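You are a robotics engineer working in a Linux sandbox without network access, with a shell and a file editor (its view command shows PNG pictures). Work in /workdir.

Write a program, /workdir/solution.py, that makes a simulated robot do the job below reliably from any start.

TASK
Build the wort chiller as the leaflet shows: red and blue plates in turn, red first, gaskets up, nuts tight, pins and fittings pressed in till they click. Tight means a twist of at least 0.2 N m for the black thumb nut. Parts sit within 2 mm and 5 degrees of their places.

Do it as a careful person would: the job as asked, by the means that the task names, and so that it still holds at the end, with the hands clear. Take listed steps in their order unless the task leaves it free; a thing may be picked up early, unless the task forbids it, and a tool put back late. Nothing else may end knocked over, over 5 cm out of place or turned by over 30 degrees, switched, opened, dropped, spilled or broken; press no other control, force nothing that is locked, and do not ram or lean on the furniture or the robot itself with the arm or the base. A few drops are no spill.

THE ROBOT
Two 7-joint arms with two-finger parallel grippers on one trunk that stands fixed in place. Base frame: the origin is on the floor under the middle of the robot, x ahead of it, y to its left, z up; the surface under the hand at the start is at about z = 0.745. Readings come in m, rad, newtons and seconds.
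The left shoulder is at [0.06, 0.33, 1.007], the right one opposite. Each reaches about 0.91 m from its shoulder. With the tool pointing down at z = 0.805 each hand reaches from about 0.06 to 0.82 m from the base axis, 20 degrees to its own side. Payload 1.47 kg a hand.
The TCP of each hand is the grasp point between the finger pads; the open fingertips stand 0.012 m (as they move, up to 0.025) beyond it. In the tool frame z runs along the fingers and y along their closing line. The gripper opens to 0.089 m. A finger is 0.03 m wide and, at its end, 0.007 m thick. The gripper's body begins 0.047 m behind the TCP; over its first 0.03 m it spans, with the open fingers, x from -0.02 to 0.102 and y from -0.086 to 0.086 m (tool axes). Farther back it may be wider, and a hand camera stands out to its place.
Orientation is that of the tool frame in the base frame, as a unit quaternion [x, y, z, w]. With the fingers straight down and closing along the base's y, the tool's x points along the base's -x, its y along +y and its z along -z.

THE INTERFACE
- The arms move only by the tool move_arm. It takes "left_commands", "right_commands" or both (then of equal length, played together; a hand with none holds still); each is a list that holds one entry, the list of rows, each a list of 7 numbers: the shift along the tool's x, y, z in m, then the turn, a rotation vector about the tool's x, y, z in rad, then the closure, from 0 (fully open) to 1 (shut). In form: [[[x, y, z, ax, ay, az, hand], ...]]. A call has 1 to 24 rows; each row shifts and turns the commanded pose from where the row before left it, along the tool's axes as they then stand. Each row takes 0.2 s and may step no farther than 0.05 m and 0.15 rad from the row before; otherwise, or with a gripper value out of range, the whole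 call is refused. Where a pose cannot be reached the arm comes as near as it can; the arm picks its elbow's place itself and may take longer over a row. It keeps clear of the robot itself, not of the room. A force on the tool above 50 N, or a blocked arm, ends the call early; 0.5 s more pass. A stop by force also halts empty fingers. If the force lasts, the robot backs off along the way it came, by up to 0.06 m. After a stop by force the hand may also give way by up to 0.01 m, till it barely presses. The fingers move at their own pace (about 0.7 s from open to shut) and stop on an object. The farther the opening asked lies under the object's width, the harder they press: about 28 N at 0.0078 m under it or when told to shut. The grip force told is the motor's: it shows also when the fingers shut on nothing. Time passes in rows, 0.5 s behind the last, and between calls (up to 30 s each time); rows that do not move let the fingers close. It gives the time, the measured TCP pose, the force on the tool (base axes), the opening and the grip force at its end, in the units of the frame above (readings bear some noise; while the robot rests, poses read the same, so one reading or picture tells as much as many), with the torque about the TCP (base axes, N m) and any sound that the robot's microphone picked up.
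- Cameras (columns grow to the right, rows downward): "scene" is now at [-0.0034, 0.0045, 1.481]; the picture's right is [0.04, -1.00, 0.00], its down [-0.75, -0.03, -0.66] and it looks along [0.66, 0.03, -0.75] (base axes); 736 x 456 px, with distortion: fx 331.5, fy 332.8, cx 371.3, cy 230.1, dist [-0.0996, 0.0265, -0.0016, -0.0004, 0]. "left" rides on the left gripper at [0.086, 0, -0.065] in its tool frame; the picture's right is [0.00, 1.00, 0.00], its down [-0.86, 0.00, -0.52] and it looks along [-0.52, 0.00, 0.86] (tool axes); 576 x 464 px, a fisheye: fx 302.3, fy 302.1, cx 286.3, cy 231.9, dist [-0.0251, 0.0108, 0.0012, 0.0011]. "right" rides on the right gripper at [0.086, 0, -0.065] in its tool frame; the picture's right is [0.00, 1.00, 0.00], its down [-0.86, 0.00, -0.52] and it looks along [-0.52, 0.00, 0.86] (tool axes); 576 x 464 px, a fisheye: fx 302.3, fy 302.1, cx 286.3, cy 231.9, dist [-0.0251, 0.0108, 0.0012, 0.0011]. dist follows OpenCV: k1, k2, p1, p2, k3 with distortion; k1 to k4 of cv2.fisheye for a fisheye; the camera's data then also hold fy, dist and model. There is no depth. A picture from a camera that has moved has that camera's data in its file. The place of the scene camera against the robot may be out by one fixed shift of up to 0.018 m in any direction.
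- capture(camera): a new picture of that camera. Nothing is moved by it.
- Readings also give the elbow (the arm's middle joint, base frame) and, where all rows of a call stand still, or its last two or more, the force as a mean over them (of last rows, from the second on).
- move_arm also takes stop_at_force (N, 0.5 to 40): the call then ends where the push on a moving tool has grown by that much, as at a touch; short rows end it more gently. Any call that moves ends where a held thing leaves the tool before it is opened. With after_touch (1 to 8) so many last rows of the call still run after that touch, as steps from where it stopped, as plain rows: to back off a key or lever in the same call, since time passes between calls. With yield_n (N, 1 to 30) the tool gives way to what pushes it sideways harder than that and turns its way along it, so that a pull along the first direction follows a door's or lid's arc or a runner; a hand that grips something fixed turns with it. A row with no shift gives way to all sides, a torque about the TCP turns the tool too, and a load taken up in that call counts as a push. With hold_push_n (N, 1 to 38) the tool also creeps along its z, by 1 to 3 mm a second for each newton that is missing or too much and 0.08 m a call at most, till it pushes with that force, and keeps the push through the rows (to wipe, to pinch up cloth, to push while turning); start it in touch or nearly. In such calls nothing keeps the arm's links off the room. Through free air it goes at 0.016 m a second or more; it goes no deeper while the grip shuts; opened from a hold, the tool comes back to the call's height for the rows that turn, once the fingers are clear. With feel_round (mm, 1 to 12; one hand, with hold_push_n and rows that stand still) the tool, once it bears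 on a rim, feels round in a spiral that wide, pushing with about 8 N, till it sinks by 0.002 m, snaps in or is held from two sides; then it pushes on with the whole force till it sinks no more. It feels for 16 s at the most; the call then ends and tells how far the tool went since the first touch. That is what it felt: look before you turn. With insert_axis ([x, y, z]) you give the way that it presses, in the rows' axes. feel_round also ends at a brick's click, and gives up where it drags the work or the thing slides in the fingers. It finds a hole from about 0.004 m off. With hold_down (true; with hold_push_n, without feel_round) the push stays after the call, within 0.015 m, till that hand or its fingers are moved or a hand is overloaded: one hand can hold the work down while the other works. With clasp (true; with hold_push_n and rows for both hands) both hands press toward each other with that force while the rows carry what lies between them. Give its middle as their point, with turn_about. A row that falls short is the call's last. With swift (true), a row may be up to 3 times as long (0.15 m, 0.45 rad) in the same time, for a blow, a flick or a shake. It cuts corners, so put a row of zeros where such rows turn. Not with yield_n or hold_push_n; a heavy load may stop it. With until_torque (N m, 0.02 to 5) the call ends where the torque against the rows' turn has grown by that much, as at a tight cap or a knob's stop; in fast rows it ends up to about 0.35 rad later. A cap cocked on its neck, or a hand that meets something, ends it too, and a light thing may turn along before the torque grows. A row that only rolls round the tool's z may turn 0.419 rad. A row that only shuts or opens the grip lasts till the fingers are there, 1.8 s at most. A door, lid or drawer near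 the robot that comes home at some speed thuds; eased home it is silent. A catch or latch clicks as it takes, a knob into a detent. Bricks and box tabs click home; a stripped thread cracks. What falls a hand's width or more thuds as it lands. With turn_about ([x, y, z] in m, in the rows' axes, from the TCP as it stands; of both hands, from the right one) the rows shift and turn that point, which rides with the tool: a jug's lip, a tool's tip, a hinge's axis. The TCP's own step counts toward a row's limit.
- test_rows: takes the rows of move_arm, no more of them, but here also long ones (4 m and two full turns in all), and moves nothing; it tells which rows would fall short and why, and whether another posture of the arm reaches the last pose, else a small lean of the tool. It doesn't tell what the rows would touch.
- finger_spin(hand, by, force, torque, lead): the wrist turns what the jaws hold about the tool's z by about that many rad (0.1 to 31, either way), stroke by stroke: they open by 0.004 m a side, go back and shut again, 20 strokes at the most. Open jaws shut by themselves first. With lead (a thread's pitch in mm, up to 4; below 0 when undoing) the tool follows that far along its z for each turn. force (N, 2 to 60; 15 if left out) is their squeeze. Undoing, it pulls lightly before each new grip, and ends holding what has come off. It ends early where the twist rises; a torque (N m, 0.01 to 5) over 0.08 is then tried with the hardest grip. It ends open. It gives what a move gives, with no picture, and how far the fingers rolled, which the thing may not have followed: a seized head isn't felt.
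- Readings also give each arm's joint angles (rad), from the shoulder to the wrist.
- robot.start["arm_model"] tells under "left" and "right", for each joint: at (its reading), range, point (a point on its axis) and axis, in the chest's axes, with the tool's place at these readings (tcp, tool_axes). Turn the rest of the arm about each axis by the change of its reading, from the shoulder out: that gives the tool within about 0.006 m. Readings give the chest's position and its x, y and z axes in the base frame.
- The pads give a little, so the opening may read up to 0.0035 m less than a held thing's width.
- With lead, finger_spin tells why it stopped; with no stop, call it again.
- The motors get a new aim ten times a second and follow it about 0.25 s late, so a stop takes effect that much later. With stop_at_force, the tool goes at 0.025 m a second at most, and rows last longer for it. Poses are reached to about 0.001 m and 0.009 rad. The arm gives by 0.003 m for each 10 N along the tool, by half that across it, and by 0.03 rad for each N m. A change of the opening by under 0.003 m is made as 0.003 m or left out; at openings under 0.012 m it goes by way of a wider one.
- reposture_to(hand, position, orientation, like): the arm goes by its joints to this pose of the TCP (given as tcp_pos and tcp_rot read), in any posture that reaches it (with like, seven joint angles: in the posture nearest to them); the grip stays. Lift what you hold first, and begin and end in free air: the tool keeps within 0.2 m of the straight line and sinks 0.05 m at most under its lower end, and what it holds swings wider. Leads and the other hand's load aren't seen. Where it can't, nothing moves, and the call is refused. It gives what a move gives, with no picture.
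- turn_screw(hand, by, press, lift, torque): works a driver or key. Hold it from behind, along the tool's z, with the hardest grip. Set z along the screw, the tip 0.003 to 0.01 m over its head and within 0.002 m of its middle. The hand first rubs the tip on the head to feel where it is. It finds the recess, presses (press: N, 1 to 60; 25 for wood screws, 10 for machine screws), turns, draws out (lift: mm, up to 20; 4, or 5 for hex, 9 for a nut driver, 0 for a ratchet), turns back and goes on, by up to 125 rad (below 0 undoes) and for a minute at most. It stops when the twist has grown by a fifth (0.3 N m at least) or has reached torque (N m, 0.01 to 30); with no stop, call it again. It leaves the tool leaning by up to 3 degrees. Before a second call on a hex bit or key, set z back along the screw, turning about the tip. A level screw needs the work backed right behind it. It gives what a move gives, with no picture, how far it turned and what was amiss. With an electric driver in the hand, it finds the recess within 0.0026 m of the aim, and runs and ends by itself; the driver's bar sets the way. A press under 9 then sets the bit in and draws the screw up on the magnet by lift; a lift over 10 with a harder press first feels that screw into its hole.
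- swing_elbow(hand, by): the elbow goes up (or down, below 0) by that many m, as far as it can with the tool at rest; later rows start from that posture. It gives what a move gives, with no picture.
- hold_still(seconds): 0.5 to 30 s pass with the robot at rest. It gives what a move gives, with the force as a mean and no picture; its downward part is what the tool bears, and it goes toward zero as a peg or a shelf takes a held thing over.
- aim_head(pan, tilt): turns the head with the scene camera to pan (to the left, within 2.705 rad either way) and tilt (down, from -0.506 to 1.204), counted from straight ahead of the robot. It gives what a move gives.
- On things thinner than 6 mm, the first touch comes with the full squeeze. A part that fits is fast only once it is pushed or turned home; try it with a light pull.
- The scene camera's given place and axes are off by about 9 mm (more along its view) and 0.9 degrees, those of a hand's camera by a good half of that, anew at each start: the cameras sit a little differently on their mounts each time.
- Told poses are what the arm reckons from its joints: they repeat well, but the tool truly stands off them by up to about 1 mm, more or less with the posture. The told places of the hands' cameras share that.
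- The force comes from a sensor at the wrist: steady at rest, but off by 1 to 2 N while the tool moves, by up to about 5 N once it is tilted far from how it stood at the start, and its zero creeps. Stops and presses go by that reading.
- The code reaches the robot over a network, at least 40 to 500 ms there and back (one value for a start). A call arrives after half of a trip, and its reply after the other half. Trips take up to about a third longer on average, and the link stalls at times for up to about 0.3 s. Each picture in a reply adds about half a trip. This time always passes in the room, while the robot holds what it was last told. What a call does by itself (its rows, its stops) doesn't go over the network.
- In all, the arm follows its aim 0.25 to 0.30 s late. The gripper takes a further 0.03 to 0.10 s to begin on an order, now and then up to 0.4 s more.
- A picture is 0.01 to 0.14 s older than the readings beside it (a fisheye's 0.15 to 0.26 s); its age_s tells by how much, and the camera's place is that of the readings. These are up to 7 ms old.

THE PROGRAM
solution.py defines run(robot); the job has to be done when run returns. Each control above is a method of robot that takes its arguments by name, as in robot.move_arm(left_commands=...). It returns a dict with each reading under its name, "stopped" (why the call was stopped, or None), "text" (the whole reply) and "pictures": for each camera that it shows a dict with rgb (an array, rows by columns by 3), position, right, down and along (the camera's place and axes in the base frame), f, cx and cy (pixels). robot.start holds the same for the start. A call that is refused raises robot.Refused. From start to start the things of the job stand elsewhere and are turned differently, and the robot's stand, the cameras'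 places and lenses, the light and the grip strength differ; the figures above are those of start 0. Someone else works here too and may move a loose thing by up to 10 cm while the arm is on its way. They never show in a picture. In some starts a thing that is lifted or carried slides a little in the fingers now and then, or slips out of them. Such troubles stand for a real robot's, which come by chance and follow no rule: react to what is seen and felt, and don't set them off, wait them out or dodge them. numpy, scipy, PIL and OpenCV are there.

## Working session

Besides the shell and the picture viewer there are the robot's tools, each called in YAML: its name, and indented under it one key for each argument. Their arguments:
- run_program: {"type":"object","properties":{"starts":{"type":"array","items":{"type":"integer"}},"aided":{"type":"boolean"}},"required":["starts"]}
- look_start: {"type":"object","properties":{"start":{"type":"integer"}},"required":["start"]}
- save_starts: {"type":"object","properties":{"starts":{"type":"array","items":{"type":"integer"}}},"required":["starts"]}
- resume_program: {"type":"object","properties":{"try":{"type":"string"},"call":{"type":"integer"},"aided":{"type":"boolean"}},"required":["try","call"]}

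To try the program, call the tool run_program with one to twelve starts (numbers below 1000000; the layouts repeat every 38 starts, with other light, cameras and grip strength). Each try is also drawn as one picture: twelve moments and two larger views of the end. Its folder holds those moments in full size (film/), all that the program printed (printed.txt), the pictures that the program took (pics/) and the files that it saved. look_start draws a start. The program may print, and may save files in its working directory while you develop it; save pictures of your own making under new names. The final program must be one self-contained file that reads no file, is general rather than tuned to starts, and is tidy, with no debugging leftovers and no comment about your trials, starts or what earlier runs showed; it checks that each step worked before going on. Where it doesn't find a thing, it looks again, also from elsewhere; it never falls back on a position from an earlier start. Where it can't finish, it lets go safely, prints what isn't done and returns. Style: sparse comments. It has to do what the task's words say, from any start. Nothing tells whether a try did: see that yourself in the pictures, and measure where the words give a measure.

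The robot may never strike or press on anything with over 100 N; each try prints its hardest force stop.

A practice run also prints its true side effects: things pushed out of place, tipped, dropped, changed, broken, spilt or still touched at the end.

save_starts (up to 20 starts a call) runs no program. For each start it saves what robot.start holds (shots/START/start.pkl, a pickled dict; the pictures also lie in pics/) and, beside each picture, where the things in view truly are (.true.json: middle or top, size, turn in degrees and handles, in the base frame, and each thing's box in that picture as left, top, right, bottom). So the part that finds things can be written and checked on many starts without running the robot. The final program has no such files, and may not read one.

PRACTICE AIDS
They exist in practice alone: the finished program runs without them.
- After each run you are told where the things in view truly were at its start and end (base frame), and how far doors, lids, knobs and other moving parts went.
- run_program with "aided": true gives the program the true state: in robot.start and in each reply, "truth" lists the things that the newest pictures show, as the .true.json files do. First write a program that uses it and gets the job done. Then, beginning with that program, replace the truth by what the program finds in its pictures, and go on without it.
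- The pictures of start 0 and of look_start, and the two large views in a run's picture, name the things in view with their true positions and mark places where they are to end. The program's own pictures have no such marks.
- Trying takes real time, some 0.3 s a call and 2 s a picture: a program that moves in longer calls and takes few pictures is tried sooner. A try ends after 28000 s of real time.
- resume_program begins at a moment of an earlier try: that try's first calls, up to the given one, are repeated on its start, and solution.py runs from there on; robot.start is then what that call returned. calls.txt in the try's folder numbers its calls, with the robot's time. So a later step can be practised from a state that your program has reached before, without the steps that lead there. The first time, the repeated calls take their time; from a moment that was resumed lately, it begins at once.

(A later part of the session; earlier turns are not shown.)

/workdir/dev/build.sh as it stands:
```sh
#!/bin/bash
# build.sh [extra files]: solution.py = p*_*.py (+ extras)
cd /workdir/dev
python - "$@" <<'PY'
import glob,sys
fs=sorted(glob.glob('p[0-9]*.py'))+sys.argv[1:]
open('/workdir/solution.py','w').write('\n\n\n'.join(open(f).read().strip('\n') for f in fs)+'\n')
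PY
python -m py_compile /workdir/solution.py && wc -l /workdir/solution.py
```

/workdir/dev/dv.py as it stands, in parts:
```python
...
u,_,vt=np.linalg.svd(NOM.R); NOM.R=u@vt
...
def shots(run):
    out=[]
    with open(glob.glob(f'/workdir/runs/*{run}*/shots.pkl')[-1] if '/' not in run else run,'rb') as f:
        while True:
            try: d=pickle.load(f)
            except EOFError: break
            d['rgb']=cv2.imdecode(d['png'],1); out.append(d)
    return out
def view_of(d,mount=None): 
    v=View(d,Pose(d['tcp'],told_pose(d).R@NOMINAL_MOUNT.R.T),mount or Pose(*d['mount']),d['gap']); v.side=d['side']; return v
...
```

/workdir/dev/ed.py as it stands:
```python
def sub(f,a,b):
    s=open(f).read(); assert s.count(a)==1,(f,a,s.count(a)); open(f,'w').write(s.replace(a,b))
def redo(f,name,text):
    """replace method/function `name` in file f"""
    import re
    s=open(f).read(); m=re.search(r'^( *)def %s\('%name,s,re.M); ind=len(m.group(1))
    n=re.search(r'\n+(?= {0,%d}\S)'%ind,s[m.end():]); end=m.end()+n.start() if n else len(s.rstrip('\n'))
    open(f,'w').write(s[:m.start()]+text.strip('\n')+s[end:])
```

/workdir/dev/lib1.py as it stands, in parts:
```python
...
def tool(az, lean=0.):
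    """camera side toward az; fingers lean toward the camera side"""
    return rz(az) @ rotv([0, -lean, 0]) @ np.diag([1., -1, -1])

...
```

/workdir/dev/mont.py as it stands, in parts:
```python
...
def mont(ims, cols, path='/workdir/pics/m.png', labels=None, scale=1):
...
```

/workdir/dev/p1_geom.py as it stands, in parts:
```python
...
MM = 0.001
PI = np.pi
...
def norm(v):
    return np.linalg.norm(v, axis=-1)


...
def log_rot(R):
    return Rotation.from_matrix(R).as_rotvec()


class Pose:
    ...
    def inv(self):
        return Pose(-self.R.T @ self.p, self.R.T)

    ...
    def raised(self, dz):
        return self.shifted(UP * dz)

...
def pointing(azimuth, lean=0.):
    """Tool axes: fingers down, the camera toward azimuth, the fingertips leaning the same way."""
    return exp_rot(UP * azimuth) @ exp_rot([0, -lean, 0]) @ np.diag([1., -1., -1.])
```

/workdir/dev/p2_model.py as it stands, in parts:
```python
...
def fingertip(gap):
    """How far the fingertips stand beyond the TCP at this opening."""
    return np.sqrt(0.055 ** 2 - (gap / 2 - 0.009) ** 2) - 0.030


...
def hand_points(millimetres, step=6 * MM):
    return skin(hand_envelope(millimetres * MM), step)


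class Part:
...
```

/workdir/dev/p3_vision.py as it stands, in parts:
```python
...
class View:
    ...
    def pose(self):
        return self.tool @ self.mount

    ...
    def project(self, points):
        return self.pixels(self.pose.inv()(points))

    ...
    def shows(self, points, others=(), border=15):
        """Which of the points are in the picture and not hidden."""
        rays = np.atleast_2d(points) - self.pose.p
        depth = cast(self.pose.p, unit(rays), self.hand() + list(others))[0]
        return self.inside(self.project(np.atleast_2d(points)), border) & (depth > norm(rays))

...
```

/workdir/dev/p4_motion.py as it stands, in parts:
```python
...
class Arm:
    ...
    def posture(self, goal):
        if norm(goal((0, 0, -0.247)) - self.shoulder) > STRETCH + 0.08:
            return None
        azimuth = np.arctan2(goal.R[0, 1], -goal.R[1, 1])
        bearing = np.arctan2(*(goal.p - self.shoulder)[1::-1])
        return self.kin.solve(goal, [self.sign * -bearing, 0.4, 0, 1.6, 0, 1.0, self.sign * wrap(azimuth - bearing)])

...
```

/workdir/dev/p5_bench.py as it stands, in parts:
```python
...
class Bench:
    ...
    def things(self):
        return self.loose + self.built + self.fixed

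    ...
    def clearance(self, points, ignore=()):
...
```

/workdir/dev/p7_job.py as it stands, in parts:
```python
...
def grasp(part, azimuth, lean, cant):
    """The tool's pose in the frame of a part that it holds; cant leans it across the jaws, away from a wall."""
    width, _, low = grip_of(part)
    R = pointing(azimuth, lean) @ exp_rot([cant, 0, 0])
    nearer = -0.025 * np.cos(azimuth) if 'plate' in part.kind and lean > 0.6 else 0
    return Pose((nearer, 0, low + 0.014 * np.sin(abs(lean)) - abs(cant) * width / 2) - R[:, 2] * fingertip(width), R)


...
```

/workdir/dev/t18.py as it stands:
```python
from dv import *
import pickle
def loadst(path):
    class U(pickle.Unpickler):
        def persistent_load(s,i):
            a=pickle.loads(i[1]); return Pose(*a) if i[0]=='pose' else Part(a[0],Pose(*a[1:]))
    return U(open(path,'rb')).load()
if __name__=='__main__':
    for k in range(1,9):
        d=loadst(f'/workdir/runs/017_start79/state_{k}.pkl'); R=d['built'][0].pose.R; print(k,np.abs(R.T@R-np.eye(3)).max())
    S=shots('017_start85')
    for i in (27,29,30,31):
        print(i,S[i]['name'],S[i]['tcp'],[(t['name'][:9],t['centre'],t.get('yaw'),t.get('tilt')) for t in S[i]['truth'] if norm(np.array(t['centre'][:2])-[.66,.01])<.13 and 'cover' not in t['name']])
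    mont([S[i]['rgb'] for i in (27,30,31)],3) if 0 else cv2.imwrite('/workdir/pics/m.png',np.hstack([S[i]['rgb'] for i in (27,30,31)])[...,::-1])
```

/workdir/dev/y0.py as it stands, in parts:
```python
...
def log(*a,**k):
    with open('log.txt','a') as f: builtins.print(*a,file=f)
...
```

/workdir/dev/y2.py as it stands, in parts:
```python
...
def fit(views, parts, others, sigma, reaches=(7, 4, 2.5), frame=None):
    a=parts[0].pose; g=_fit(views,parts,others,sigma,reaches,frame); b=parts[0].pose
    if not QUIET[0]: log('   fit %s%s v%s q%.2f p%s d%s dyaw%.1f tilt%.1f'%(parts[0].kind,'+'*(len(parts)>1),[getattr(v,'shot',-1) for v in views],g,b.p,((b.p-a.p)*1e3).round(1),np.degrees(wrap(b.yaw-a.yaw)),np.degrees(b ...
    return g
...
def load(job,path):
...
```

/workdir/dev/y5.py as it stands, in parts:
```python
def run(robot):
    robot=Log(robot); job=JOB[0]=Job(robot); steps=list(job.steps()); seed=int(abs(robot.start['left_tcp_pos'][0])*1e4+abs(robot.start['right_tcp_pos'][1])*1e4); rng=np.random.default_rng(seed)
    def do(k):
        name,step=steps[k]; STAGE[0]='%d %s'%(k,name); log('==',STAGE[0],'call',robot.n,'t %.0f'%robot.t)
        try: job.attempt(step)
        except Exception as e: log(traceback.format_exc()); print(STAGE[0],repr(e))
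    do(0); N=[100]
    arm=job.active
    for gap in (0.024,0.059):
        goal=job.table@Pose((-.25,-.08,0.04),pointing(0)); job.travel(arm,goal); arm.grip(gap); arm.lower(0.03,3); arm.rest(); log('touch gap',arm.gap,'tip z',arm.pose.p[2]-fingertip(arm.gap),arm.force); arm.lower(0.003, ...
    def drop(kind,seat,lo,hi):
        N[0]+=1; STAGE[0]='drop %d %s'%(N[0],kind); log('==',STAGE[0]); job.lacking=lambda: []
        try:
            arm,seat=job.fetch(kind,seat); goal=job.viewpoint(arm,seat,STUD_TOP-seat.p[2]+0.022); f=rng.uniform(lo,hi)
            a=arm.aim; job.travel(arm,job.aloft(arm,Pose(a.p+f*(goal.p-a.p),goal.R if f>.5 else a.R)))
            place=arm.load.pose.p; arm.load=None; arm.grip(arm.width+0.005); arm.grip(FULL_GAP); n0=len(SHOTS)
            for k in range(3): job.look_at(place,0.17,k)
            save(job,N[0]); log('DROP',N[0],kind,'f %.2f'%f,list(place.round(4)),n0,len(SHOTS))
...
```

```bash
cd /workdir/dev; python - <<'EOF'
from ed import *
sub('y5.py',"arm=job.active\n","arm=job.arms[-1]; spot=max([job.table@Pose((x,y,0.03),pointing(0)) for x in (-.27,-.22,-.15,-.1) for y in np.arange(-.2,.15,.03)],key=lambda g: job.clearance(g(hand_points(59)))*(arm.posture(g) is not None)).raised(.01)\n")
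sub('y5.py',"goal=job.table@Pose((-.25,-.08,0.04),pointing(0)); job.travel","goal=spot; job.travel")
EOF
./build.sh y0.py y2.py y5.py && python dry.py 3 && grep "DROP\|touch\|Error" /tmp/dry/log.txt | cut -c1-200
```

```text
1531 /workdir/solution.py
moves 241 short [] 7s
touch gap 0.024000000000000004 tip z 0.7300818791290161 [0. 0. 0.]
touch gap 0.05899999999999999 tip z 0.7339632485359815 [0. 0. 0.]
DROP 101 thermometer f 0.19 [np.float64(0.6292), np.float64(0.1524), np.float64(0.8795)] 25 28
DROP 102 nut f 0.43 [np.float64(0.5873), np.float64(0.0535), np.float64(0.8554)] 30 33
DROP 103 nut f 0.46 [np.float64(0.5942), np.float64(0.1039), np.float64(0.8555)] 35 38
DROP 104 nut f 0.20 [np.float64(0.578), np.float64(0.2617), np.float64(0.8552)] 40 43
DROP 105 red fitting f 0.38 [np.float64(0.6143), np.float64(0.2327), np.float64(0.8554)] 45 48
DROP 106 blue fitting f 0.10 [np.float64(0.5421), np.float64(0.3664), np.float64(0.8551)] 50 53
DROP 107 blue fitting f 0.45 [np.float64(0.6552), np.float64(0.2192), np.float64(0.8555)] 55 58
DROP 108 blue plate f 0.94 [np.float64(0.6507), np.float64(-0.0426), np.float64(0.857)] 60 63
DROP 109 red plate f 0.63 [np.float64(0.6433), np.float64(-0.1414), np.float64(0.857)] 65 68
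DROP 110 blue plate f 0.26 [np.float64(0.6336), np.float64(-0.1413), np.float64(0.857)] 70 73
DROP 111 cover f 0.61 [np.float64(0.6874), np.float64(-0.0829), np.float64(0.8556)] 75 78
```

run_program:
  starts: [190,197,204,211,218,225,232,239]
  aided: true

```text
start 190: the program ran to its end; ended at 630 s after 452 calls; force stops 1, the hardest at 50 N; side effects: none; picture: runs/020_start190/film.png
truly, at the start (base frame, m): chiller base middle [0.676, 0.007, 0.789], turned -75.0 degrees; red chiller plate middle [0.774, 0.213, 0.762], turned 5.0 degrees; blue chiller plate middle [0.597, -0.16, 0.762], turned 1.0 degrees; red chiller plate middle [0.76, 0.383, 0.762], turned 5.0 degrees; blue chiller plate middle [0.767, 0.298, 0.762], turned 5.0 degrees; red chiller plate middle [0.6, -0.33, 0.762], turned 1.0 degrees; blue chiller plate middle [0.602, -0.415, 0.762], turned 1.0 degrees; red chiller plate middle [0.598, -0.245, 0.762], turned 1.0 degrees; blue chiller plate middle [0.754, 0.467, 0.762], turned 5.0 degrees; chiller cover plate middle [0.783, -0.25, 0.762], turned -96.0 degrees; brass guide pin middle [0.625, 0.329, 0.779], turned -88.0 degrees; brass guide pin middle [0.627, 0.274, 0.779], turned -88.0 degrees; black thumb nut middle [0.562, 0.339, 0.753], turned -92.0 degrees; black thumb nut middle [0.563, 0.263, 0.753], turned -113.0 degrees; black thumb nut middle [0.538, 0.097, 0.753], turned -91.0 degrees; black thumb nut middle [0.582, 0.149, 0.753], turned -84.0 degrees
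truly, at the end (base frame, m): chiller base middle [0.676, 0.007, 0.789], turned -75.0 degrees; red chiller plate middle [0.677, 0.007, 0.78], turned -75.0 degrees; blue chiller plate middle [0.601, -0.013, 0.747], turned -76.0 degrees; red chiller plate middle [0.676, 0.007, 0.771], turned -75.0 degrees; blue chiller plate middle [0.676, 0.007, 0.776], turned -75.0 degrees; red chiller plate middle [0.654, -0.134, 0.764], turned -47.0 degrees; blue chiller plate middle [0.614, -0.339, 0.762], turned 2.0 degrees; red chiller plate middle [0.598, -0.245, 0.762], turned 1.0 degrees; blue chiller plate middle [0.754, 0.467, 0.762], turned 5.0 degrees; chiller cover plate middle [0.717, -0.155, 0.808], turned -76.0 degrees; brass guide pin middle [0.66, 0.07, 0.785], turned -90.0 degrees; brass guide pin middle [0.693, -0.056, 0.785], turned -90.0 degrees; black thumb nut middle [0.612, 0.126, 0.753], turned -82.0 degrees; black thumb nut middle [0.608, 0.179, 0.753], turned 83.0 degrees; black thumb nut middle [0.57, 0.09, 0.756], turned -79.0 degrees; black thumb nut middle [0.582, 0.149, 0.753], turned -84.0 degrees

start 197: the program ran to its end; ended at 664 s after 420 calls; force stops 0; side effects: none; picture: runs/020_start197/film.png
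truly, at the start (base frame, m): chiller base middle [0.63, 0.02, 0.789], turned -91.0 degrees; red chiller plate middle [0.79, 0.174, 0.762], turned 3.0 degrees; blue chiller plate middle [0.599, -0.146, 0.762], turned 10.0 degrees; red chiller plate middle [0.78, 0.344, 0.762], turned 3.0 degrees; blue chiller plate middle [0.785, 0.259, 0.762], turned 3.0 degrees; red chiller plate middle [0.628, -0.314, 0.762], turned 10.0 degrees; blue chiller plate middle [0.642, -0.398, 0.762], turned 10.0 degrees; red chiller plate middle [0.613, -0.23, 0.762], turned 10.0 degrees; blue chiller plate middle [0.776, 0.429, 0.762], turned 3.0 degrees; chiller cover plate middle [0.808, -0.245, 0.762], turned -87.0 degrees; brass guide pin middle [0.636, 0.319, 0.779], turned -87.0 degrees; brass guide pin middle [0.639, 0.264, 0.779], turned -87.0 degrees; black thumb nut middle [0.544, 0.34, 0.753], turned -79.0 degrees; black thumb nut middle [0.553, 0.278, 0.753], turned -89.0 degrees; black thumb nut middle [0.558, 0.214, 0.753], turned -79.0 degrees; black thumb nut middle [0.54, 0.088, 0.753], turned -100.0 degrees
truly, at the end (base frame, m): chiller base middle [0.63, 0.02, 0.789], turned -91.0 degrees; red chiller plate middle [0.787, 0.172, 0.767], turned 2.0 degrees; blue chiller plate middle [0.599, -0.146, 0.762], turned 10.0 degrees; red chiller plate middle [0.691, 0.164, 0.765], turned 93.0 degrees; blue chiller plate middle [0.764, 0.231, 0.762], turned -7.0 degrees; red chiller plate middle [0.628, -0.314, 0.762], turned 10.0 degrees; blue chiller plate middle [0.642, -0.398, 0.762], turned 10.0 degrees; red chiller plate middle [0.613, -0.23, 0.762], turned 10.0 degrees; blue chiller plate middle [0.63, 0.012, 0.771], turned 78.0 degrees; chiller cover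 plate middle [0.626, -0.08, 0.82], turned -87.0 degrees; brass guide pin middle [0.564, 0.195, 0.749], turned -41.0 degrees; brass guide pin middle [0.633, 0.125, 0.773], turned -93.0 degrees; black thumb nut middle [0.552, 0.322, 0.756], turned -90.0 degrees; black thumb nut middle [0.591, 0.233, 0.757], turned 53.0 degrees; black thumb nut middle [0.557, 0.215, 0.753], turned -79.0 degrees; black thumb nut middle [0.54, 0.088, 0.753], turned -100.0 degrees
drop 106 nut Trouble('a nut could not be picked up')

start 204: the program ran to its end; ended at 468 s after 369 calls; force stops 1, the hardest at 50 N; side effects: pc nut3 on the floor; picture: runs/020_start204/film.png
truly, at the start (base frame, m): chiller base middle [0.672, 0.006, 0.789], turned -84.0 degrees; red chiller plate middle [0.783, 0.186, 0.762], turned 0.0 degrees; blue chiller plate middle [0.603, -0.187, 0.762], turned 9.0 degrees; red chiller plate middle [0.784, 0.356, 0.762], turned 0.0 degrees; blue chiller plate middle [0.783, 0.271, 0.762], turned 0.0 degrees; red chiller plate middle [0.628, -0.355, 0.762], turned 9.0 degrees; blue chiller plate middle [0.641, -0.439, 0.762], turned 9.0 degrees; red chiller plate middle [0.615, -0.271, 0.762], turned 9.0 degrees; blue chiller plate middle [0.784, 0.441, 0.762], turned 0.0 degrees; chiller cover plate middle [0.797, -0.228, 0.762], turned -96.0 degrees; brass guide pin middle [0.669, 0.316, 0.779], turned -97.0 degrees; brass guide pin middle [0.661, 0.261, 0.779], turned -97.0 degrees; black thumb nut middle [0.59, 0.343, 0.753], turned -85.0 degrees; black thumb nut middle [0.548, 0.288, 0.753], turned -97.0 degrees; black thumb nut middle [0.571, 0.229, 0.753], turned -80.0 degrees; black thumb nut middle [0.597, 0.176,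 0.753], turned -100.0 degrees
truly, at the end (base frame, m):

start 211: the program ran to its end; ended at 647 s after 469 calls; force stops 0; side effects: pc tail0 on the floor; picture: runs/020_start211/film.png
truly, at the start (base frame, m): chiller base middle [0.613, 0.0, 0.789], turned -88.0 degrees; red chiller plate middle [0.77, 0.221, 0.762], turned 0.0 degrees; blue chiller plate middle [0.623, -0.174, 0.762], turned 1.0 degrees; red chiller plate middle [0.771, 0.391, 0.762], turned 0.0 degrees; blue chiller plate middle [0.771, 0.306, 0.762], turned 0.0 degrees; red chiller plate middle [0.625, -0.344, 0.762], turned 1.0 degrees; blue chiller plate middle [0.626, -0.428, 0.762], turned 1.0 degrees; red chiller plate middle [0.624, -0.259, 0.762], turned 1.0 degrees; blue chiller plate middle [0.772, 0.476, 0.762], turned 0.0 degrees; chiller cover plate middle [0.81, -0.134, 0.762], turned -94.0 degrees; brass guide pin middle [0.651, 0.287, 0.779], turned -90.0 degrees; brass guide pin middle [0.652, 0.232, 0.779], turned -90.0 degrees; black thumb nut middle [0.567, 0.348, 0.753], turned -80.0 degrees; black thumb nut middle [0.572, 0.275, 0.753], turned -64.0 degrees; black thumb nut middle [0.562, 0.22, 0.753], turned -89.0 degrees; black thumb nut middle [0.556, 0.172, 0.753], turned -62.0 degrees
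truly, at the end (base frame, m): chiller base middle [0.613, 0.0, 0.789], turned -88.0 degrees; red chiller plate middle [0.613, 0.0, 0.78], turned -88.0 degrees; blue chiller plate middle [0.621, -0.17, 0.765], turned 3.0 degrees; red chiller plate middle [0.613, 0.0, 0.771], turned -88.0 degrees; blue chiller plate middle [0.613, 0.0, 0.776], turned 92.0 degrees; red chiller plate middle [0.621, -0.13, 0.781], turned -85.0 degrees; blue chiller plate middle [0.613, 0.0, 0.785], turned -88.0 degrees; red chiller plate middle [0.624, -0.258, 0.762], turned 1.0 degrees; blue chiller plate middle [0.772, 0.476, 0.762], turned 0.0 degrees; chiller cover plate middle [0.712, -0.074, 0.774], turned -88.0 degrees; brass guide pin middle [0.61, 0.064, 0.785], turned -88.0 degrees; brass guide pin middle [0.615, -0.066, 0.785], turned -88.0 degrees; black thumb nut middle [0.598, 0.19, 0.757], turned -141.0 degrees; black thumb nut middle [0.573, 0.294, 0.753], turned -64.0 degrees; black thumb nut middle [0.559, 0.211, 0.753], turned -84.0 degrees; black thumb nut middle [0.531, 0.211, 0.753], turned -88.0 degrees
drop 103 nut Trouble('no hand can take a nut to its place')
drop 104 nut Trouble('no hand can take a nut to its place')
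drop 107 blue fitting Trouble('a blue fitting could not be picked up')
drop 110 blue plate Trouble('a blue plate could not be picked up')

start 218: the program ran to its end; ended at 681 s after 529 calls; force stops 0; side effects: none; picture: runs/020_start218/film.png
truly, at the start (base frame, m): chiller base middle [0.617, 0.008, 0.789], turned -79.0 degrees; red chiller plate middle [0.78, 0.206, 0.762], turned 5.0 degrees; blue chiller plate middle [0.604, -0.177, 0.762], turned 5.0 degrees; red chiller plate middle [0.765, 0.375, 0.762], turned 5.0 degrees; blue chiller plate middle [0.772, 0.29, 0.762], turned 5.0 degrees; red chiller plate middle [0.618, -0.346, 0.762], turned 5.0 degrees; blue chiller plate middle [0.625, -0.431, 0.762], turned 5.0 degrees; red chiller plate middle [0.611, -0.262, 0.762], turned 5.0 degrees; blue chiller plate middle [0.757, 0.46, 0.762], turned 5.0 degrees; chiller cover plate middle [0.791, -0.281, 0.762], turned -87.0 degrees; brass guide pin middle [0.627, 0.275, 0.779], turned -91.0 degrees; brass guide pin middle [0.626, 0.22, 0.779], turned -91.0 degrees; black thumb nut middle [0.594, 0.345, 0.753], turned -76.0 degrees; black thumb nut middle [0.537, 0.275, 0.753], turned -86.0 degrees; black thumb nut middle [0.546, 0.213, 0.753], turned -78.0 degrees; black thumb nut middle [0.544, 0.147, 0.753], turned -93.0 degrees
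truly, at the end (base frame, m): chiller base middle [0.617, 0.008, 0.789], turned -79.0 degrees; red chiller plate middle [0.617, 0.008, 0.78], turned 101.0 degrees; blue chiller plate middle [0.605, -0.179, 0.762], turned 7.0 degrees; red chiller plate middle [0.618, 0.008, 0.771], turned -79.0 degrees; blue chiller plate middle [0.655, 0.056, 0.775], turned -48.0 degrees; red chiller plate middle [0.618, -0.347, 0.762], turned 5.0 degrees; blue chiller plate middle [0.625, -0.431, 0.762], turned 5.0 degrees; red chiller plate middle [0.611, -0.121, 0.756], turned 11.0 degrees; blue chiller plate middle [0.617, 0.008, 0.776], turned 101.0 degrees; chiller cover plate middle [0.688, -0.157, 0.807], turned -78.0 degrees; brass guide pin middle [0.604, 0.071, 0.785], turned -94.0 degrees; brass guide pin middle [0.63, -0.056, 0.786], turned -94.0 degrees; black thumb nut middle [0.562, 0.163, 0.756], turned 90.0 degrees; black thumb nut middle [0.591, 0.149, 0.757], turned 179.0 degrees; black thumb nut middle [0.533, 0.239, 0.753], turned -103.0 degrees; black thumb nut middle [0.537, 0.158, 0.753], turned -67.0 degrees
4 plate 2 Loose('the blue plate has slid in the hand')
drop 104 nut Trouble('no hand can take a nut to its place')
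drop 105 red fitting Trouble('a red fitting could not be picked up')
drop 110 blue plate Trouble('a blue plate could not be picked up')

start 225: the program ran to its end; ended at 635 s after 460 calls; force stops 0; side effects: none; picture: runs/020_start225/film.png
truly, at the start (base frame, m): chiller base middle [0.609, 0.004, 0.789], turned -82.0 degrees; red chiller plate middle [0.764, 0.179, 0.762], turned -10.0 degrees; blue chiller plate middle [0.622, -0.18, 0.762], turned 6.0 degrees; red chiller plate middle [0.792, 0.347, 0.762], turned -10.0 degrees; blue chiller plate middle [0.778, 0.263, 0.762], turned -10.0 degrees; red chiller plate middle [0.639, -0.35, 0.762], turned 6.0 degrees; blue chiller plate middle [0.648, -0.434, 0.762], turned 6.0 degrees; red chiller plate middle [0.63, -0.265, 0.762], turned 6.0 degrees; blue chiller plate middle [0.806, 0.43, 0.762], turned -10.0 degrees; chiller cover plate middle [0.8, -0.205, 0.762], turned -84.0 degrees; brass guide pin middle [0.636, 0.302, 0.779], turned -89.0 degrees; brass guide pin middle [0.637, 0.247, 0.779], turned -89.0 degrees; black thumb nut middle [0.581, 0.339, 0.753], turned -114.0 degrees; black thumb nut middle [0.568, 0.294, 0.753], turned -87.0 degrees; black thumb nut middle [0.581, 0.253, 0.753], turned -97.0 degrees; black thumb nut middle [0.55, 0.159, 0.753], turned -96.0 degrees
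truly, at the end (base frame, m):

start 232: the program ran to its end; ended at 781 s after 501 calls; force stops 0; side effects: pc nut0 on the floor; picture: runs/020_start232/film.png
truly, at the start (base frame, m): chiller base middle [0.659, -0.006, 0.789], turned -85.0 degrees; red chiller plate middle [0.761, 0.216, 0.762], turned -4.0 degrees; blue chiller plate middle [0.62, -0.177, 0.762], turned -2.0 degrees; red chiller plate middle [0.772, 0.386, 0.762], turned -4.0 degrees; blue chiller plate middle [0.767, 0.301, 0.762], turned -4.0 degrees; red chiller plate middle [0.614, -0.346, 0.762], turned -2.0 degrees; blue chiller plate middle [0.612, -0.431, 0.762], turned -2.0 degrees; red chiller plate middle [0.617, -0.261, 0.762], turned -2.0 degrees; blue chiller plate middle [0.778, 0.47, 0.762], turned -4.0 degrees; chiller cover plate middle [0.786, -0.245, 0.762], turned -93.0 degrees; brass guide pin middle [0.63, 0.301, 0.779], turned -95.0 degrees; brass guide pin middle [0.626, 0.246, 0.779], turned -95.0 degrees; black thumb nut middle [0.546, 0.339, 0.753], turned -103.0 degrees; black thumb nut middle [0.547, 0.274, 0.753], turned -99.0 degrees; black thumb nut middle [0.555, 0.214, 0.753], turned -83.0 degrees; black thumb nut middle [0.547, 0.109, 0.753], turned -95.0 degrees
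truly, at the end (base frame, m): chiller base middle [0.659, -0.006, 0.789], turned -85.0 degrees; red chiller plate middle [0.659, -0.006, 0.771], turned -86.0 degrees; blue chiller plate middle [0.621, -0.176, 0.762], turned -2.0 degrees; red chiller plate middle [0.66, -0.006, 0.78], turned -85.0 degrees; blue chiller plate middle [0.659, -0.006, 0.776], turned -85.0 degrees; red chiller plate middle [0.633, -0.198, 0.768], turned -2.0 degrees; blue chiller plate middle [0.612, -0.028, 0.783], turned -52.0 degrees; red chiller plate middle [0.617, -0.261, 0.762], turned -2.0 degrees; blue chiller plate middle [0.778, 0.47, 0.762], turned -4.0 degrees; chiller cover plate middle [0.677, -0.128, 0.829], turned -84.0 degrees; brass guide pin middle [0.654, 0.059, 0.785], turned -101.0 degrees; black thumb nut middle [0.564, 0.236, 0.753], turned 180.0 degrees; black thumb nut middle [0.648, 0.123, 0.753], turned 67.0 degrees; black thumb nut middle [0.54, 0.105, 0.753], turned -100.0 degrees; red chiller connector middle [0.654, 0.481, 0.762], turned -123.0 degrees; blue chiller connector middle [0.575, 0.266, 0.762], turned -84.0 degrees
drop 110 blue plate Trouble('a blue plate could not be picked up')

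start 239: the program ran to its end; ended at 434 s after 342 calls; force stops 0; side effects: none; picture: runs/020_start239/film.png
truly, at the start (base frame, m): chiller base middle [0.488, -0.484, 0.789], turned -98.0 degrees; red chiller plate middle [0.674, -0.394, 0.762], turned -45.0 degrees; blue chiller plate middle [0.336, -0.569, 0.762], turned -50.0 degrees; red chiller plate middle [0.795, -0.275, 0.762], turned -45.0 degrees; blue chiller plate middle [0.735, -0.335, 0.762], turned -45.0 degrees; red chiller plate middle [0.206, -0.678, 0.762], turned -50.0 degrees; blue chiller plate middle [0.141, -0.733, 0.762], turned -50.0 degrees; red chiller plate middle [0.271, -0.624, 0.762], turned -50.0 degrees; blue chiller plate middle [0.856, -0.215, 0.762], turned -45.0 degrees; chiller cover plate middle [0.366, -0.748, 0.762], turned -138.0 degrees; brass guide pin middle [0.639, -0.257, 0.779], turned -143.0 degrees; brass guide pin middle [0.595, -0.291, 0.779], turned -143.0 degrees; black thumb nut middle [0.62, -0.153, 0.753], turned -151.0 degrees; black thumb nut middle [0.666, -0.208, 0.753], turned -126.0 degrees; black thumb nut middle [0.551, -0.229, 0.753], turned -141.0 degrees; black thumb nut middle [0.507, -0.262, 0.753], turned -103.0 degrees
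truly, at the end (base frame, m): chiller base middle [0.488, -0.484, 0.789], turned -98.0 degrees; red chiller plate middle [0.674, -0.394, 0.762], turned -45.0 degrees; blue chiller plate middle [0.478, -0.469, 0.776], turned -103.0 degrees; red chiller plate middle [0.795, -0.275, 0.762], turned -45.0 degrees; blue chiller plate middle [0.735, -0.335, 0.762], turned -46.0 degrees; red chiller plate middle [0.206, -0.678, 0.762], turned -50.0 degrees; blue chiller plate middle [0.294, -0.563, 0.762], turned 136.0 degrees; red chiller plate middle [0.411, -0.511, 0.767], turned -96.0 degrees; blue chiller plate middle [0.856, -0.215, 0.762], turned -45.0 degrees; chiller cover plate middle [0.43, -0.624, 0.809], turned -101.0 degrees; brass guide pin middle [0.49, -0.395, 0.774], turned -168.0 degrees; brass guide pin middle [0.507, -0.262, 0.749], turned -124.0 degrees; black thumb nut middle [0.591, -0.199, 0.753], turned -146.0 degrees; black thumb nut middle [0.666, -0.208, 0.753], turned -126.0 degrees; black thumb nut middle [0.507, -0.323, 0.753], turned -172.0 degrees; black thumb nut middle [0.484, -0.317, 0.753], turned -82.0 degrees
drop 112 blue plate Trouble('the right arm has no free way')
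```

```bash
cd /workdir/runs; ls -d 020*; for d in 020*; do echo "## $d"; grep "touch\|more:" $d/log.txt | tr '\n' ' ' | cut -c1-330; echo; grep "50 N\|above" $d/log.txt | cut -c1-200; done; python - <<'EOF'
import sys; sys.path.insert(0,'/workdir/dev')
from dv import *
S=shots('020_start190'); print(S[-1]['truth'][:2])
EOF
```

```text
020_start190
020_start197
020_start204
020_start211
020_start218
020_start225
020_start232
020_start239
## 020_start190
touch gap 0.0249 tip z 0.74490831119377 [ 0.  -0.1  0.3]   more: tip z 0.744961488917154 [-0.4  0.3  4.2] touch gap 0.0587 tip z 0.7446032535282334 [-0.1 -0.2  0.6]   more: tip z 0.7445032535282333 [-2.3 -1.6  5.6] 

   #335 reposture_to >> stopped (left hand): the force on the tool passed its limit at 50 N (the readings are from after the stop); the commanded pose is now the measured one
## 020_start197
touch gap 0.024 tip z 0.7454818791290161 [0. 0. 0.]   more: tip z 0.7453818791290161 [-3.  -1.6  5.2] touch gap 0.0588 tip z 0.7453231950881811 [-0.3  0.   0.1]   more: tip z 0.7453035295338981 [-0.4  0.1  3.9] 

## 020_start204
touch gap 0.0239 tip z 0.7451791706180615 [ 0.1  0.  -0.1]   more: tip z 0.7450791706180615 [-1.9 -1.2  4.9] touch gap 0.0588 tip z 0.7452231950881811 [-0.2 -0.2  0.5]   more: tip z 0.7452035295338981 [-2.3 -1.6  5.6] 

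   #106 move_arm >> stopped in row 1 (left hand): the force on the tool passed its limit at 50 N (the readings are from after the stop); the commanded pose is now the measured one
## 020_start211
touch gap 0.0248 tip z 0.7451051915022924 [-0.1  0.2  0.2]   more: tip z 0.7450051915022924 [-2.1 -1.1  4.2] touch gap 0.0588 tip z 0.7451231950881811 [-0.1 -0.1  0.1]   more: tip z 0.7450035295338981 [-1.7 -0.5  3.5] 

## 020_start218
touch gap 0.024 tip z 0.7452818791290161 [0.1 0.  0.2]   more: tip z 0.7452818791290161 [-2.1 -1.3  5.5] touch gap 0.0592 tip z 0.7452035295338981 [0.1 0.2 0.9]   more: tip z 0.7451035295338981 [-2.2 -1.2  6. ] 

## 020_start225
touch gap 0.0247 tip z 0.745002117527176 [0.  0.2 0.1]   more: tip z 0.7451713189672281 [0.8 1.1 3.5] touch gap 0.0597 tip z 0.7453052311136007 [-0.1  0.3  0.6]   more: tip z 0.7453052311136007 [-2.1 -0.6  4.3] 

## 020_start232
touch gap 0.0239 tip z 0.7453791706180615 [-0.3  0.   0.1]   more: tip z 0.7452791706180615 [-2.8 -1.6  5.7] touch gap 0.0589 tip z 0.7451431934018587 [-0.6 -0.4  0.4]   more: tip z 0.7451035295338981 [-2.2 -0.2  5.2] 

## 020_start239
touch gap 0.0248 tip z 0.7454051915022923 [ 0.1 -0.1  0.3]   more: tip z 0.7453051915022924 [-2.9  0.6  8.5] touch gap 0.0589 tip z 0.7454431934018587 [ 0.1 -0.5  0.4]   more: tip z 0.7452833605575593 [-2.3  0.7  7.9] 

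[{'name': 'chiller base', 'centre': [0.676, 0.007, 0.789], 'size': [0.2, 0.1, 0.089], 'yaw': -75.0, 'tilt': 0, 'foot_top_z': [0.745, 0.834]}, {'name': 'red chiller plate', 'centre': [0.677, 0.007, 0.78], 'size': [0.15, 0.052, 0.004], 'yaw': -75.0, 'tilt': 0, 'foot_top_z': [0.778, 0.782]}]
```

```bash
cd /workdir/dev; cat > drops.py <<'EOF'
from t18 import *
NAME={'nut':'black thumb nut','pin':'brass guide pin','red fitting':'red chiller connector','blue fitting':'blue chiller connector','thermometer':'wort thermometer','cover':'chiller cover plate','red plate':'red chiller plate','blue plate':'blue chiller plate'}
def cases(runs=None):
    out=[]
    for run in runs or sorted(glob.glob('/workdir/runs/020_*')):
        S=shots(run+'/shots.pkl'); f=open(run+'/drops.pkl','rb')
        while True:
            try: N,kind,fr,place,a,b=pickle.load(f)
            except EOFError: break
            st=loadst(f'{run}/state_{N}.pkl'); things=st['loose']+st['built']+st['fixed']
            tr={tuple(t['centre']):t for d in S[a:b] for t in d['truth'] if t['name']==NAME[kind]}
            old=[c['truth'] for c in out if c['run']==run[-3:] and c['kind']==kind and c['truth']]
            new=[t for t in tr.values() if all(norm(np.array(t['centre'][:2])-p.pose.p[:2])>.004 or abs(t['foot_top_z'][0]-p.pose.p[2])>.003 for p in things if p.kind==kind) and all(norm(np.array(t['centre'])-o['centre'])>.003 for o in old)]
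            t=min(new,key=lambda t:norm(np.array(t['centre'][:2])-place[:2]),default=None)
            out.append(dict(run=run[-3:],N=N,kind=kind,f=fr,place=place,views=[view_of(d) for d in S[a:b]],things=things,table=st['table'],truth=t,st=st))
    return out
if __name__=='__main__':
    C=cases()
    for kind in ('pin','thermometer','nut','fitting','plate','cover'):
        print(kind,'; '.join('%s/%d '%(c['run'],c['N']%100)+('z%.0f t%s d%.0f'%((c['truth']['centre'][2]-.745)*1e3,c['truth']['tilt'],1e3*norm(c['place'][:2]-c['truth']['centre'][:2])) if c['truth'] else 'none') for c in C if kind in c['kind']))
    def tile(c,half):
        p=np.array(c['truth']['centre']) if c['truth'] else np.r_[c['place'][:2],.75]
        v=max(c['views'],key=lambda v:v.shows(p)[0]-norm(v.pose.p-p)); u=np.clip(v.project(p).astype(int),0,v.size)
        im=np.pad((255*(v.data['rgb']/255.)**.8).astype(np.uint8),((half,half),(half,half),(0,0))); return im[u[1]:u[1]+2*half,u[0]:u[0]+2*half]
    L=[c for c in C if 'plate' in c['kind']]; mont([tile(c,135) for c in L],6,labels=['%s/%d %s'%(c['run'],c['N']%100,c['kind'][0]) for c in L])
    L=[c for c in C if c['kind'] in ('pin','thermometer')]+[c for c in C if 'fitting' in c['kind']][:18]; mont([tile(c,50) for c in L],8,'/workdir/pics/n.png',labels=['%s/%d'%(c['run'],c['N']%100) for c in L],scale=2)
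EOF
python drops.py
```

```text
pin 197/1 z28 t0 d3; 197/2 z28 t0 d1; 204/1 z52 t0 d1; 204/2 z28 t0 d1; 239/1 z52 t0 d1; 239/2 z50 t2 d1
thermometer 190/1 none; 197/3 none; 204/3 none; 211/1 none; 218/1 none; 225/1 none; 232/1 none; 239/3 none
nut 190/2 z8 t0 d1; 190/3 z8 t0 d92; 190/4 z11 t47 d5; 197/4 z8 t0 d2; 197/5 z12 t90 d27; 204/4 z8 t180 d48; 204/5 z8 t0 d33; 204/6 none; 211/2 z8 t0 d37; 218/2 z8 t0 d62; 218/3 z11 t47 d31; 225/2 none; 225/3 none; 225/4 none; 232/2 z8 t0 d80; 232/3 z11 t50 d23; 232/4 z8 t0 d54; 239/4 z8 t0 d5; 239/5 z8 t0 d22; 239/6 z8 t0 d1
fitting 190/5 none; 190/6 none; 190/7 none; 197/7 none; 197/8 none; 197/9 none; 204/7 none; 204/8 none; 204/9 none; 211/5 none; 211/6 none; 218/6 none; 218/7 none; 225/5 none; 225/6 none; 225/7 none; 232/5 none; 232/6 none; 232/7 none; 239/7 none; 239/8 none; 239/9 none
plate 190/8 z15 t29 d58; 190/9 z19 t13 d16; 190/10 z17 t0 d2; 197/10 z26 t0 d4; 197/11 z24 t6 d4; 197/12 z17 t0 d4; 204/10 none; 204/11 none; 204/12 none; 211/8 z40 t0 d1; 211/9 z35 t10 d0; 218/8 z30 t28 d28; 218/9 z12 t22 d4; 225/8 none; 225/9 none; 225/10 none; 232/8 z39 t47 d41; 232/9 z22 t0 d1; 239/10 z31 t3 d1; 239/11 z22 t11 d17
cover 190/11 z63 t28 d52; 197/13 z75 t47 d27; 204/13 none; 211/11 z29 t15 d31; 218/11 z62 t27 d18; 225/11 none; 232/11 z84 t33 d19; 239/13 z64 t28 d23
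```

View /workdir/pics/m.png

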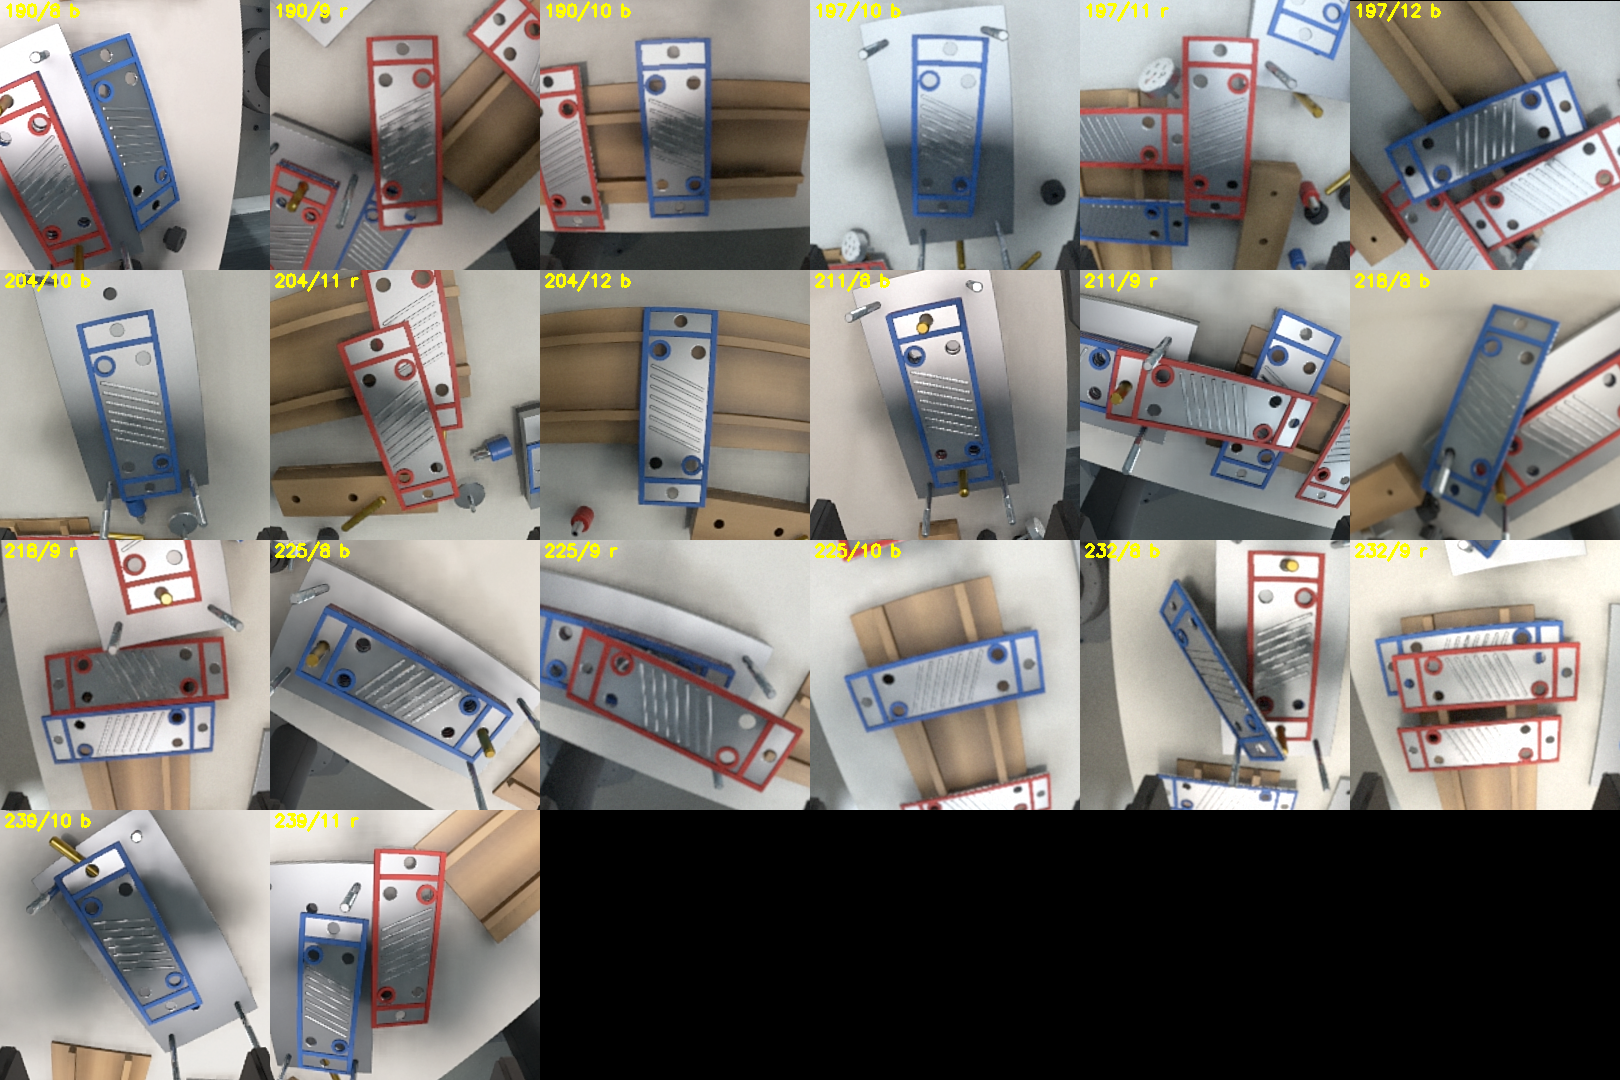

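View /workdir/pics/n.png

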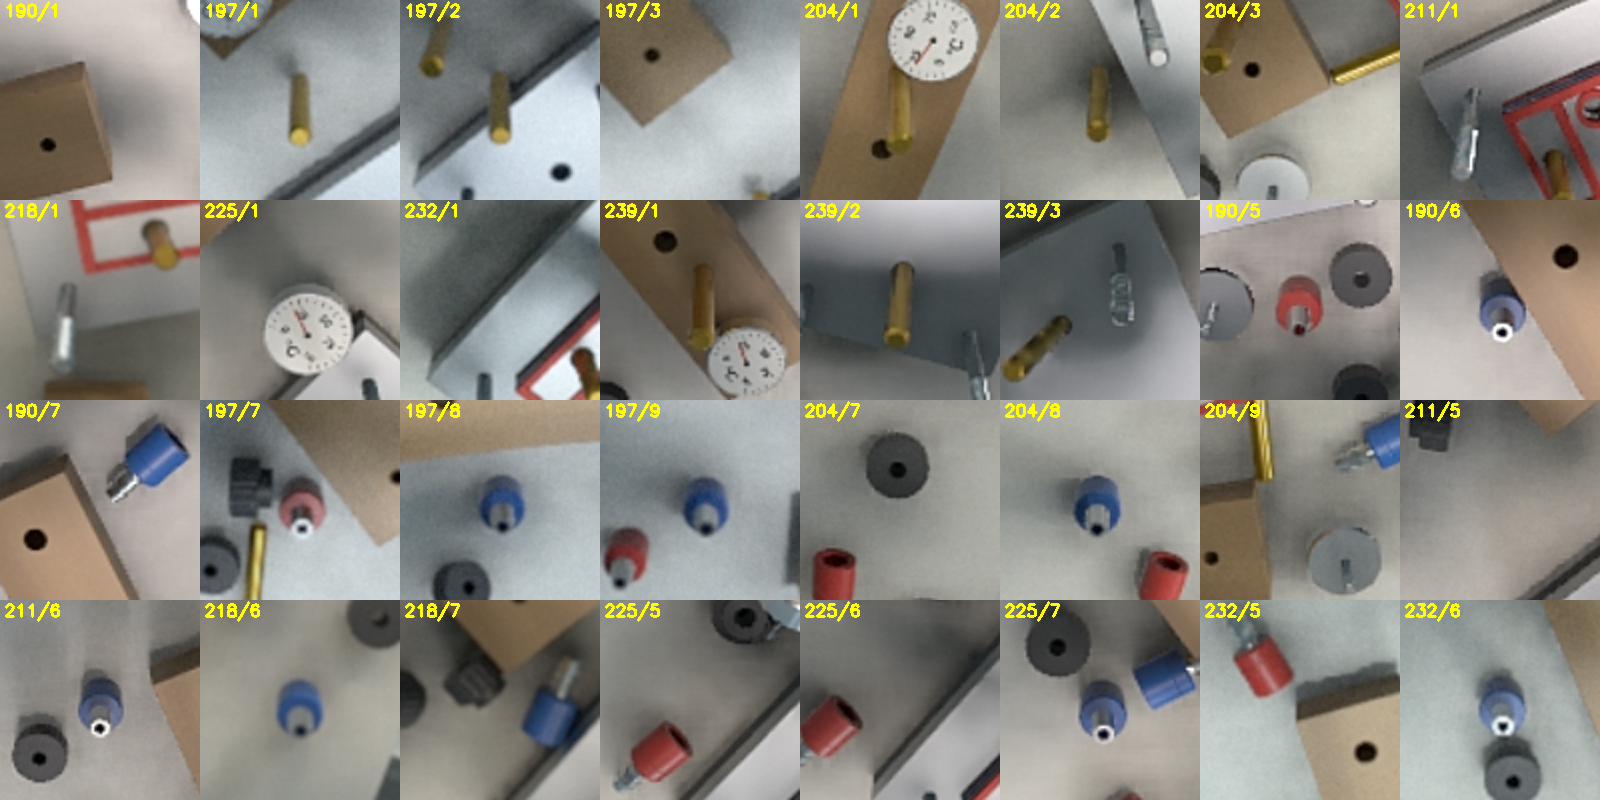

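```bash
cd /workdir/dev
cat > t25.py <<'EOF'
from t18 import *
import re
sz={}
for run in ('019_start155','019_start163','019_start177'):
    for d in shots(run):
        for t in d['truth']: sz[t['name']]=t['size']
print(sz)
for run in ('019_start155','019_start163','019_start170','019_start177','020_start218'):
    S=shots(run); last=None; 
    for l in open(glob.glob(f'/workdir/runs/{run}/log.txt')[0]):
        m=re.search(r'fit (\w+ plate) v\[(\d+)\]',l)
        if m: last=(m.group(1),int(m.group(2)))
        if 'TROUBLE Loose' in l and 'plate' in l:
            v=view_of(S[last[1]+1]); p=Part(last[0],Pose()); best=(0,)
            for az,z in product((0,PI),(0,3,6)):
                for lean in (0,.14,.26,.38):
                    g=grasp(p,az,lean,0)
                    if abs((v.tool@g.inv()).tilt)>.05: continue
                    p.pose=(v.tool@g.inv()).raised(-z*MM); q=fit([v],[p],[],(2,.5,2,1,4,1))
                    if q>best[0]: best=(q,((v.tool@g.inv()).inv()@p.pose))
            print(run,last,'q%.2f'%best[0],best[1].p*1e3 if best[0] else 0,np.degrees(log_rot(best[1].R)) if best[0] else 0)
EOF
python t25.py
```

```text
{'chiller base': [0.2, 0.1, 0.089], 'red chiller plate': [0.15, 0.052, 0.004], 'blue chiller plate': [0.15, 0.052, 0.004], 'chiller cover plate': [0.2, 0.1, 0.034], 'brass guide pin': [0.008, 0.008, 0.056], 'black thumb nut': [0.024, 0.024, 0.016]}
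019_start155 ('red plate', 44) q0.97 [-0.103 -0.153 -3.87 ] [0.376 2.282 0.001]
019_start155 ('blue plate', 62) q0.98 [-0.786 -0.143 -4.804] [0.038 4.832 0.063]
019_start163 ('blue plate', 56) q0.00 0 0
019_start170 ('red plate', 31) q0.93 [ 0.378 -0.083 -3.41 ] [-0.089  1.912  0.013]
019_start177 ('blue plate', 36) q0.92 [ 0.282  0.058 -3.637] [ 0.438 -2.218  0.051]
020_start218 ('blue plate', 26) q0.93 [ 0.127  0.07  -3.042] [ 0.619  1.371 -0.188]
```

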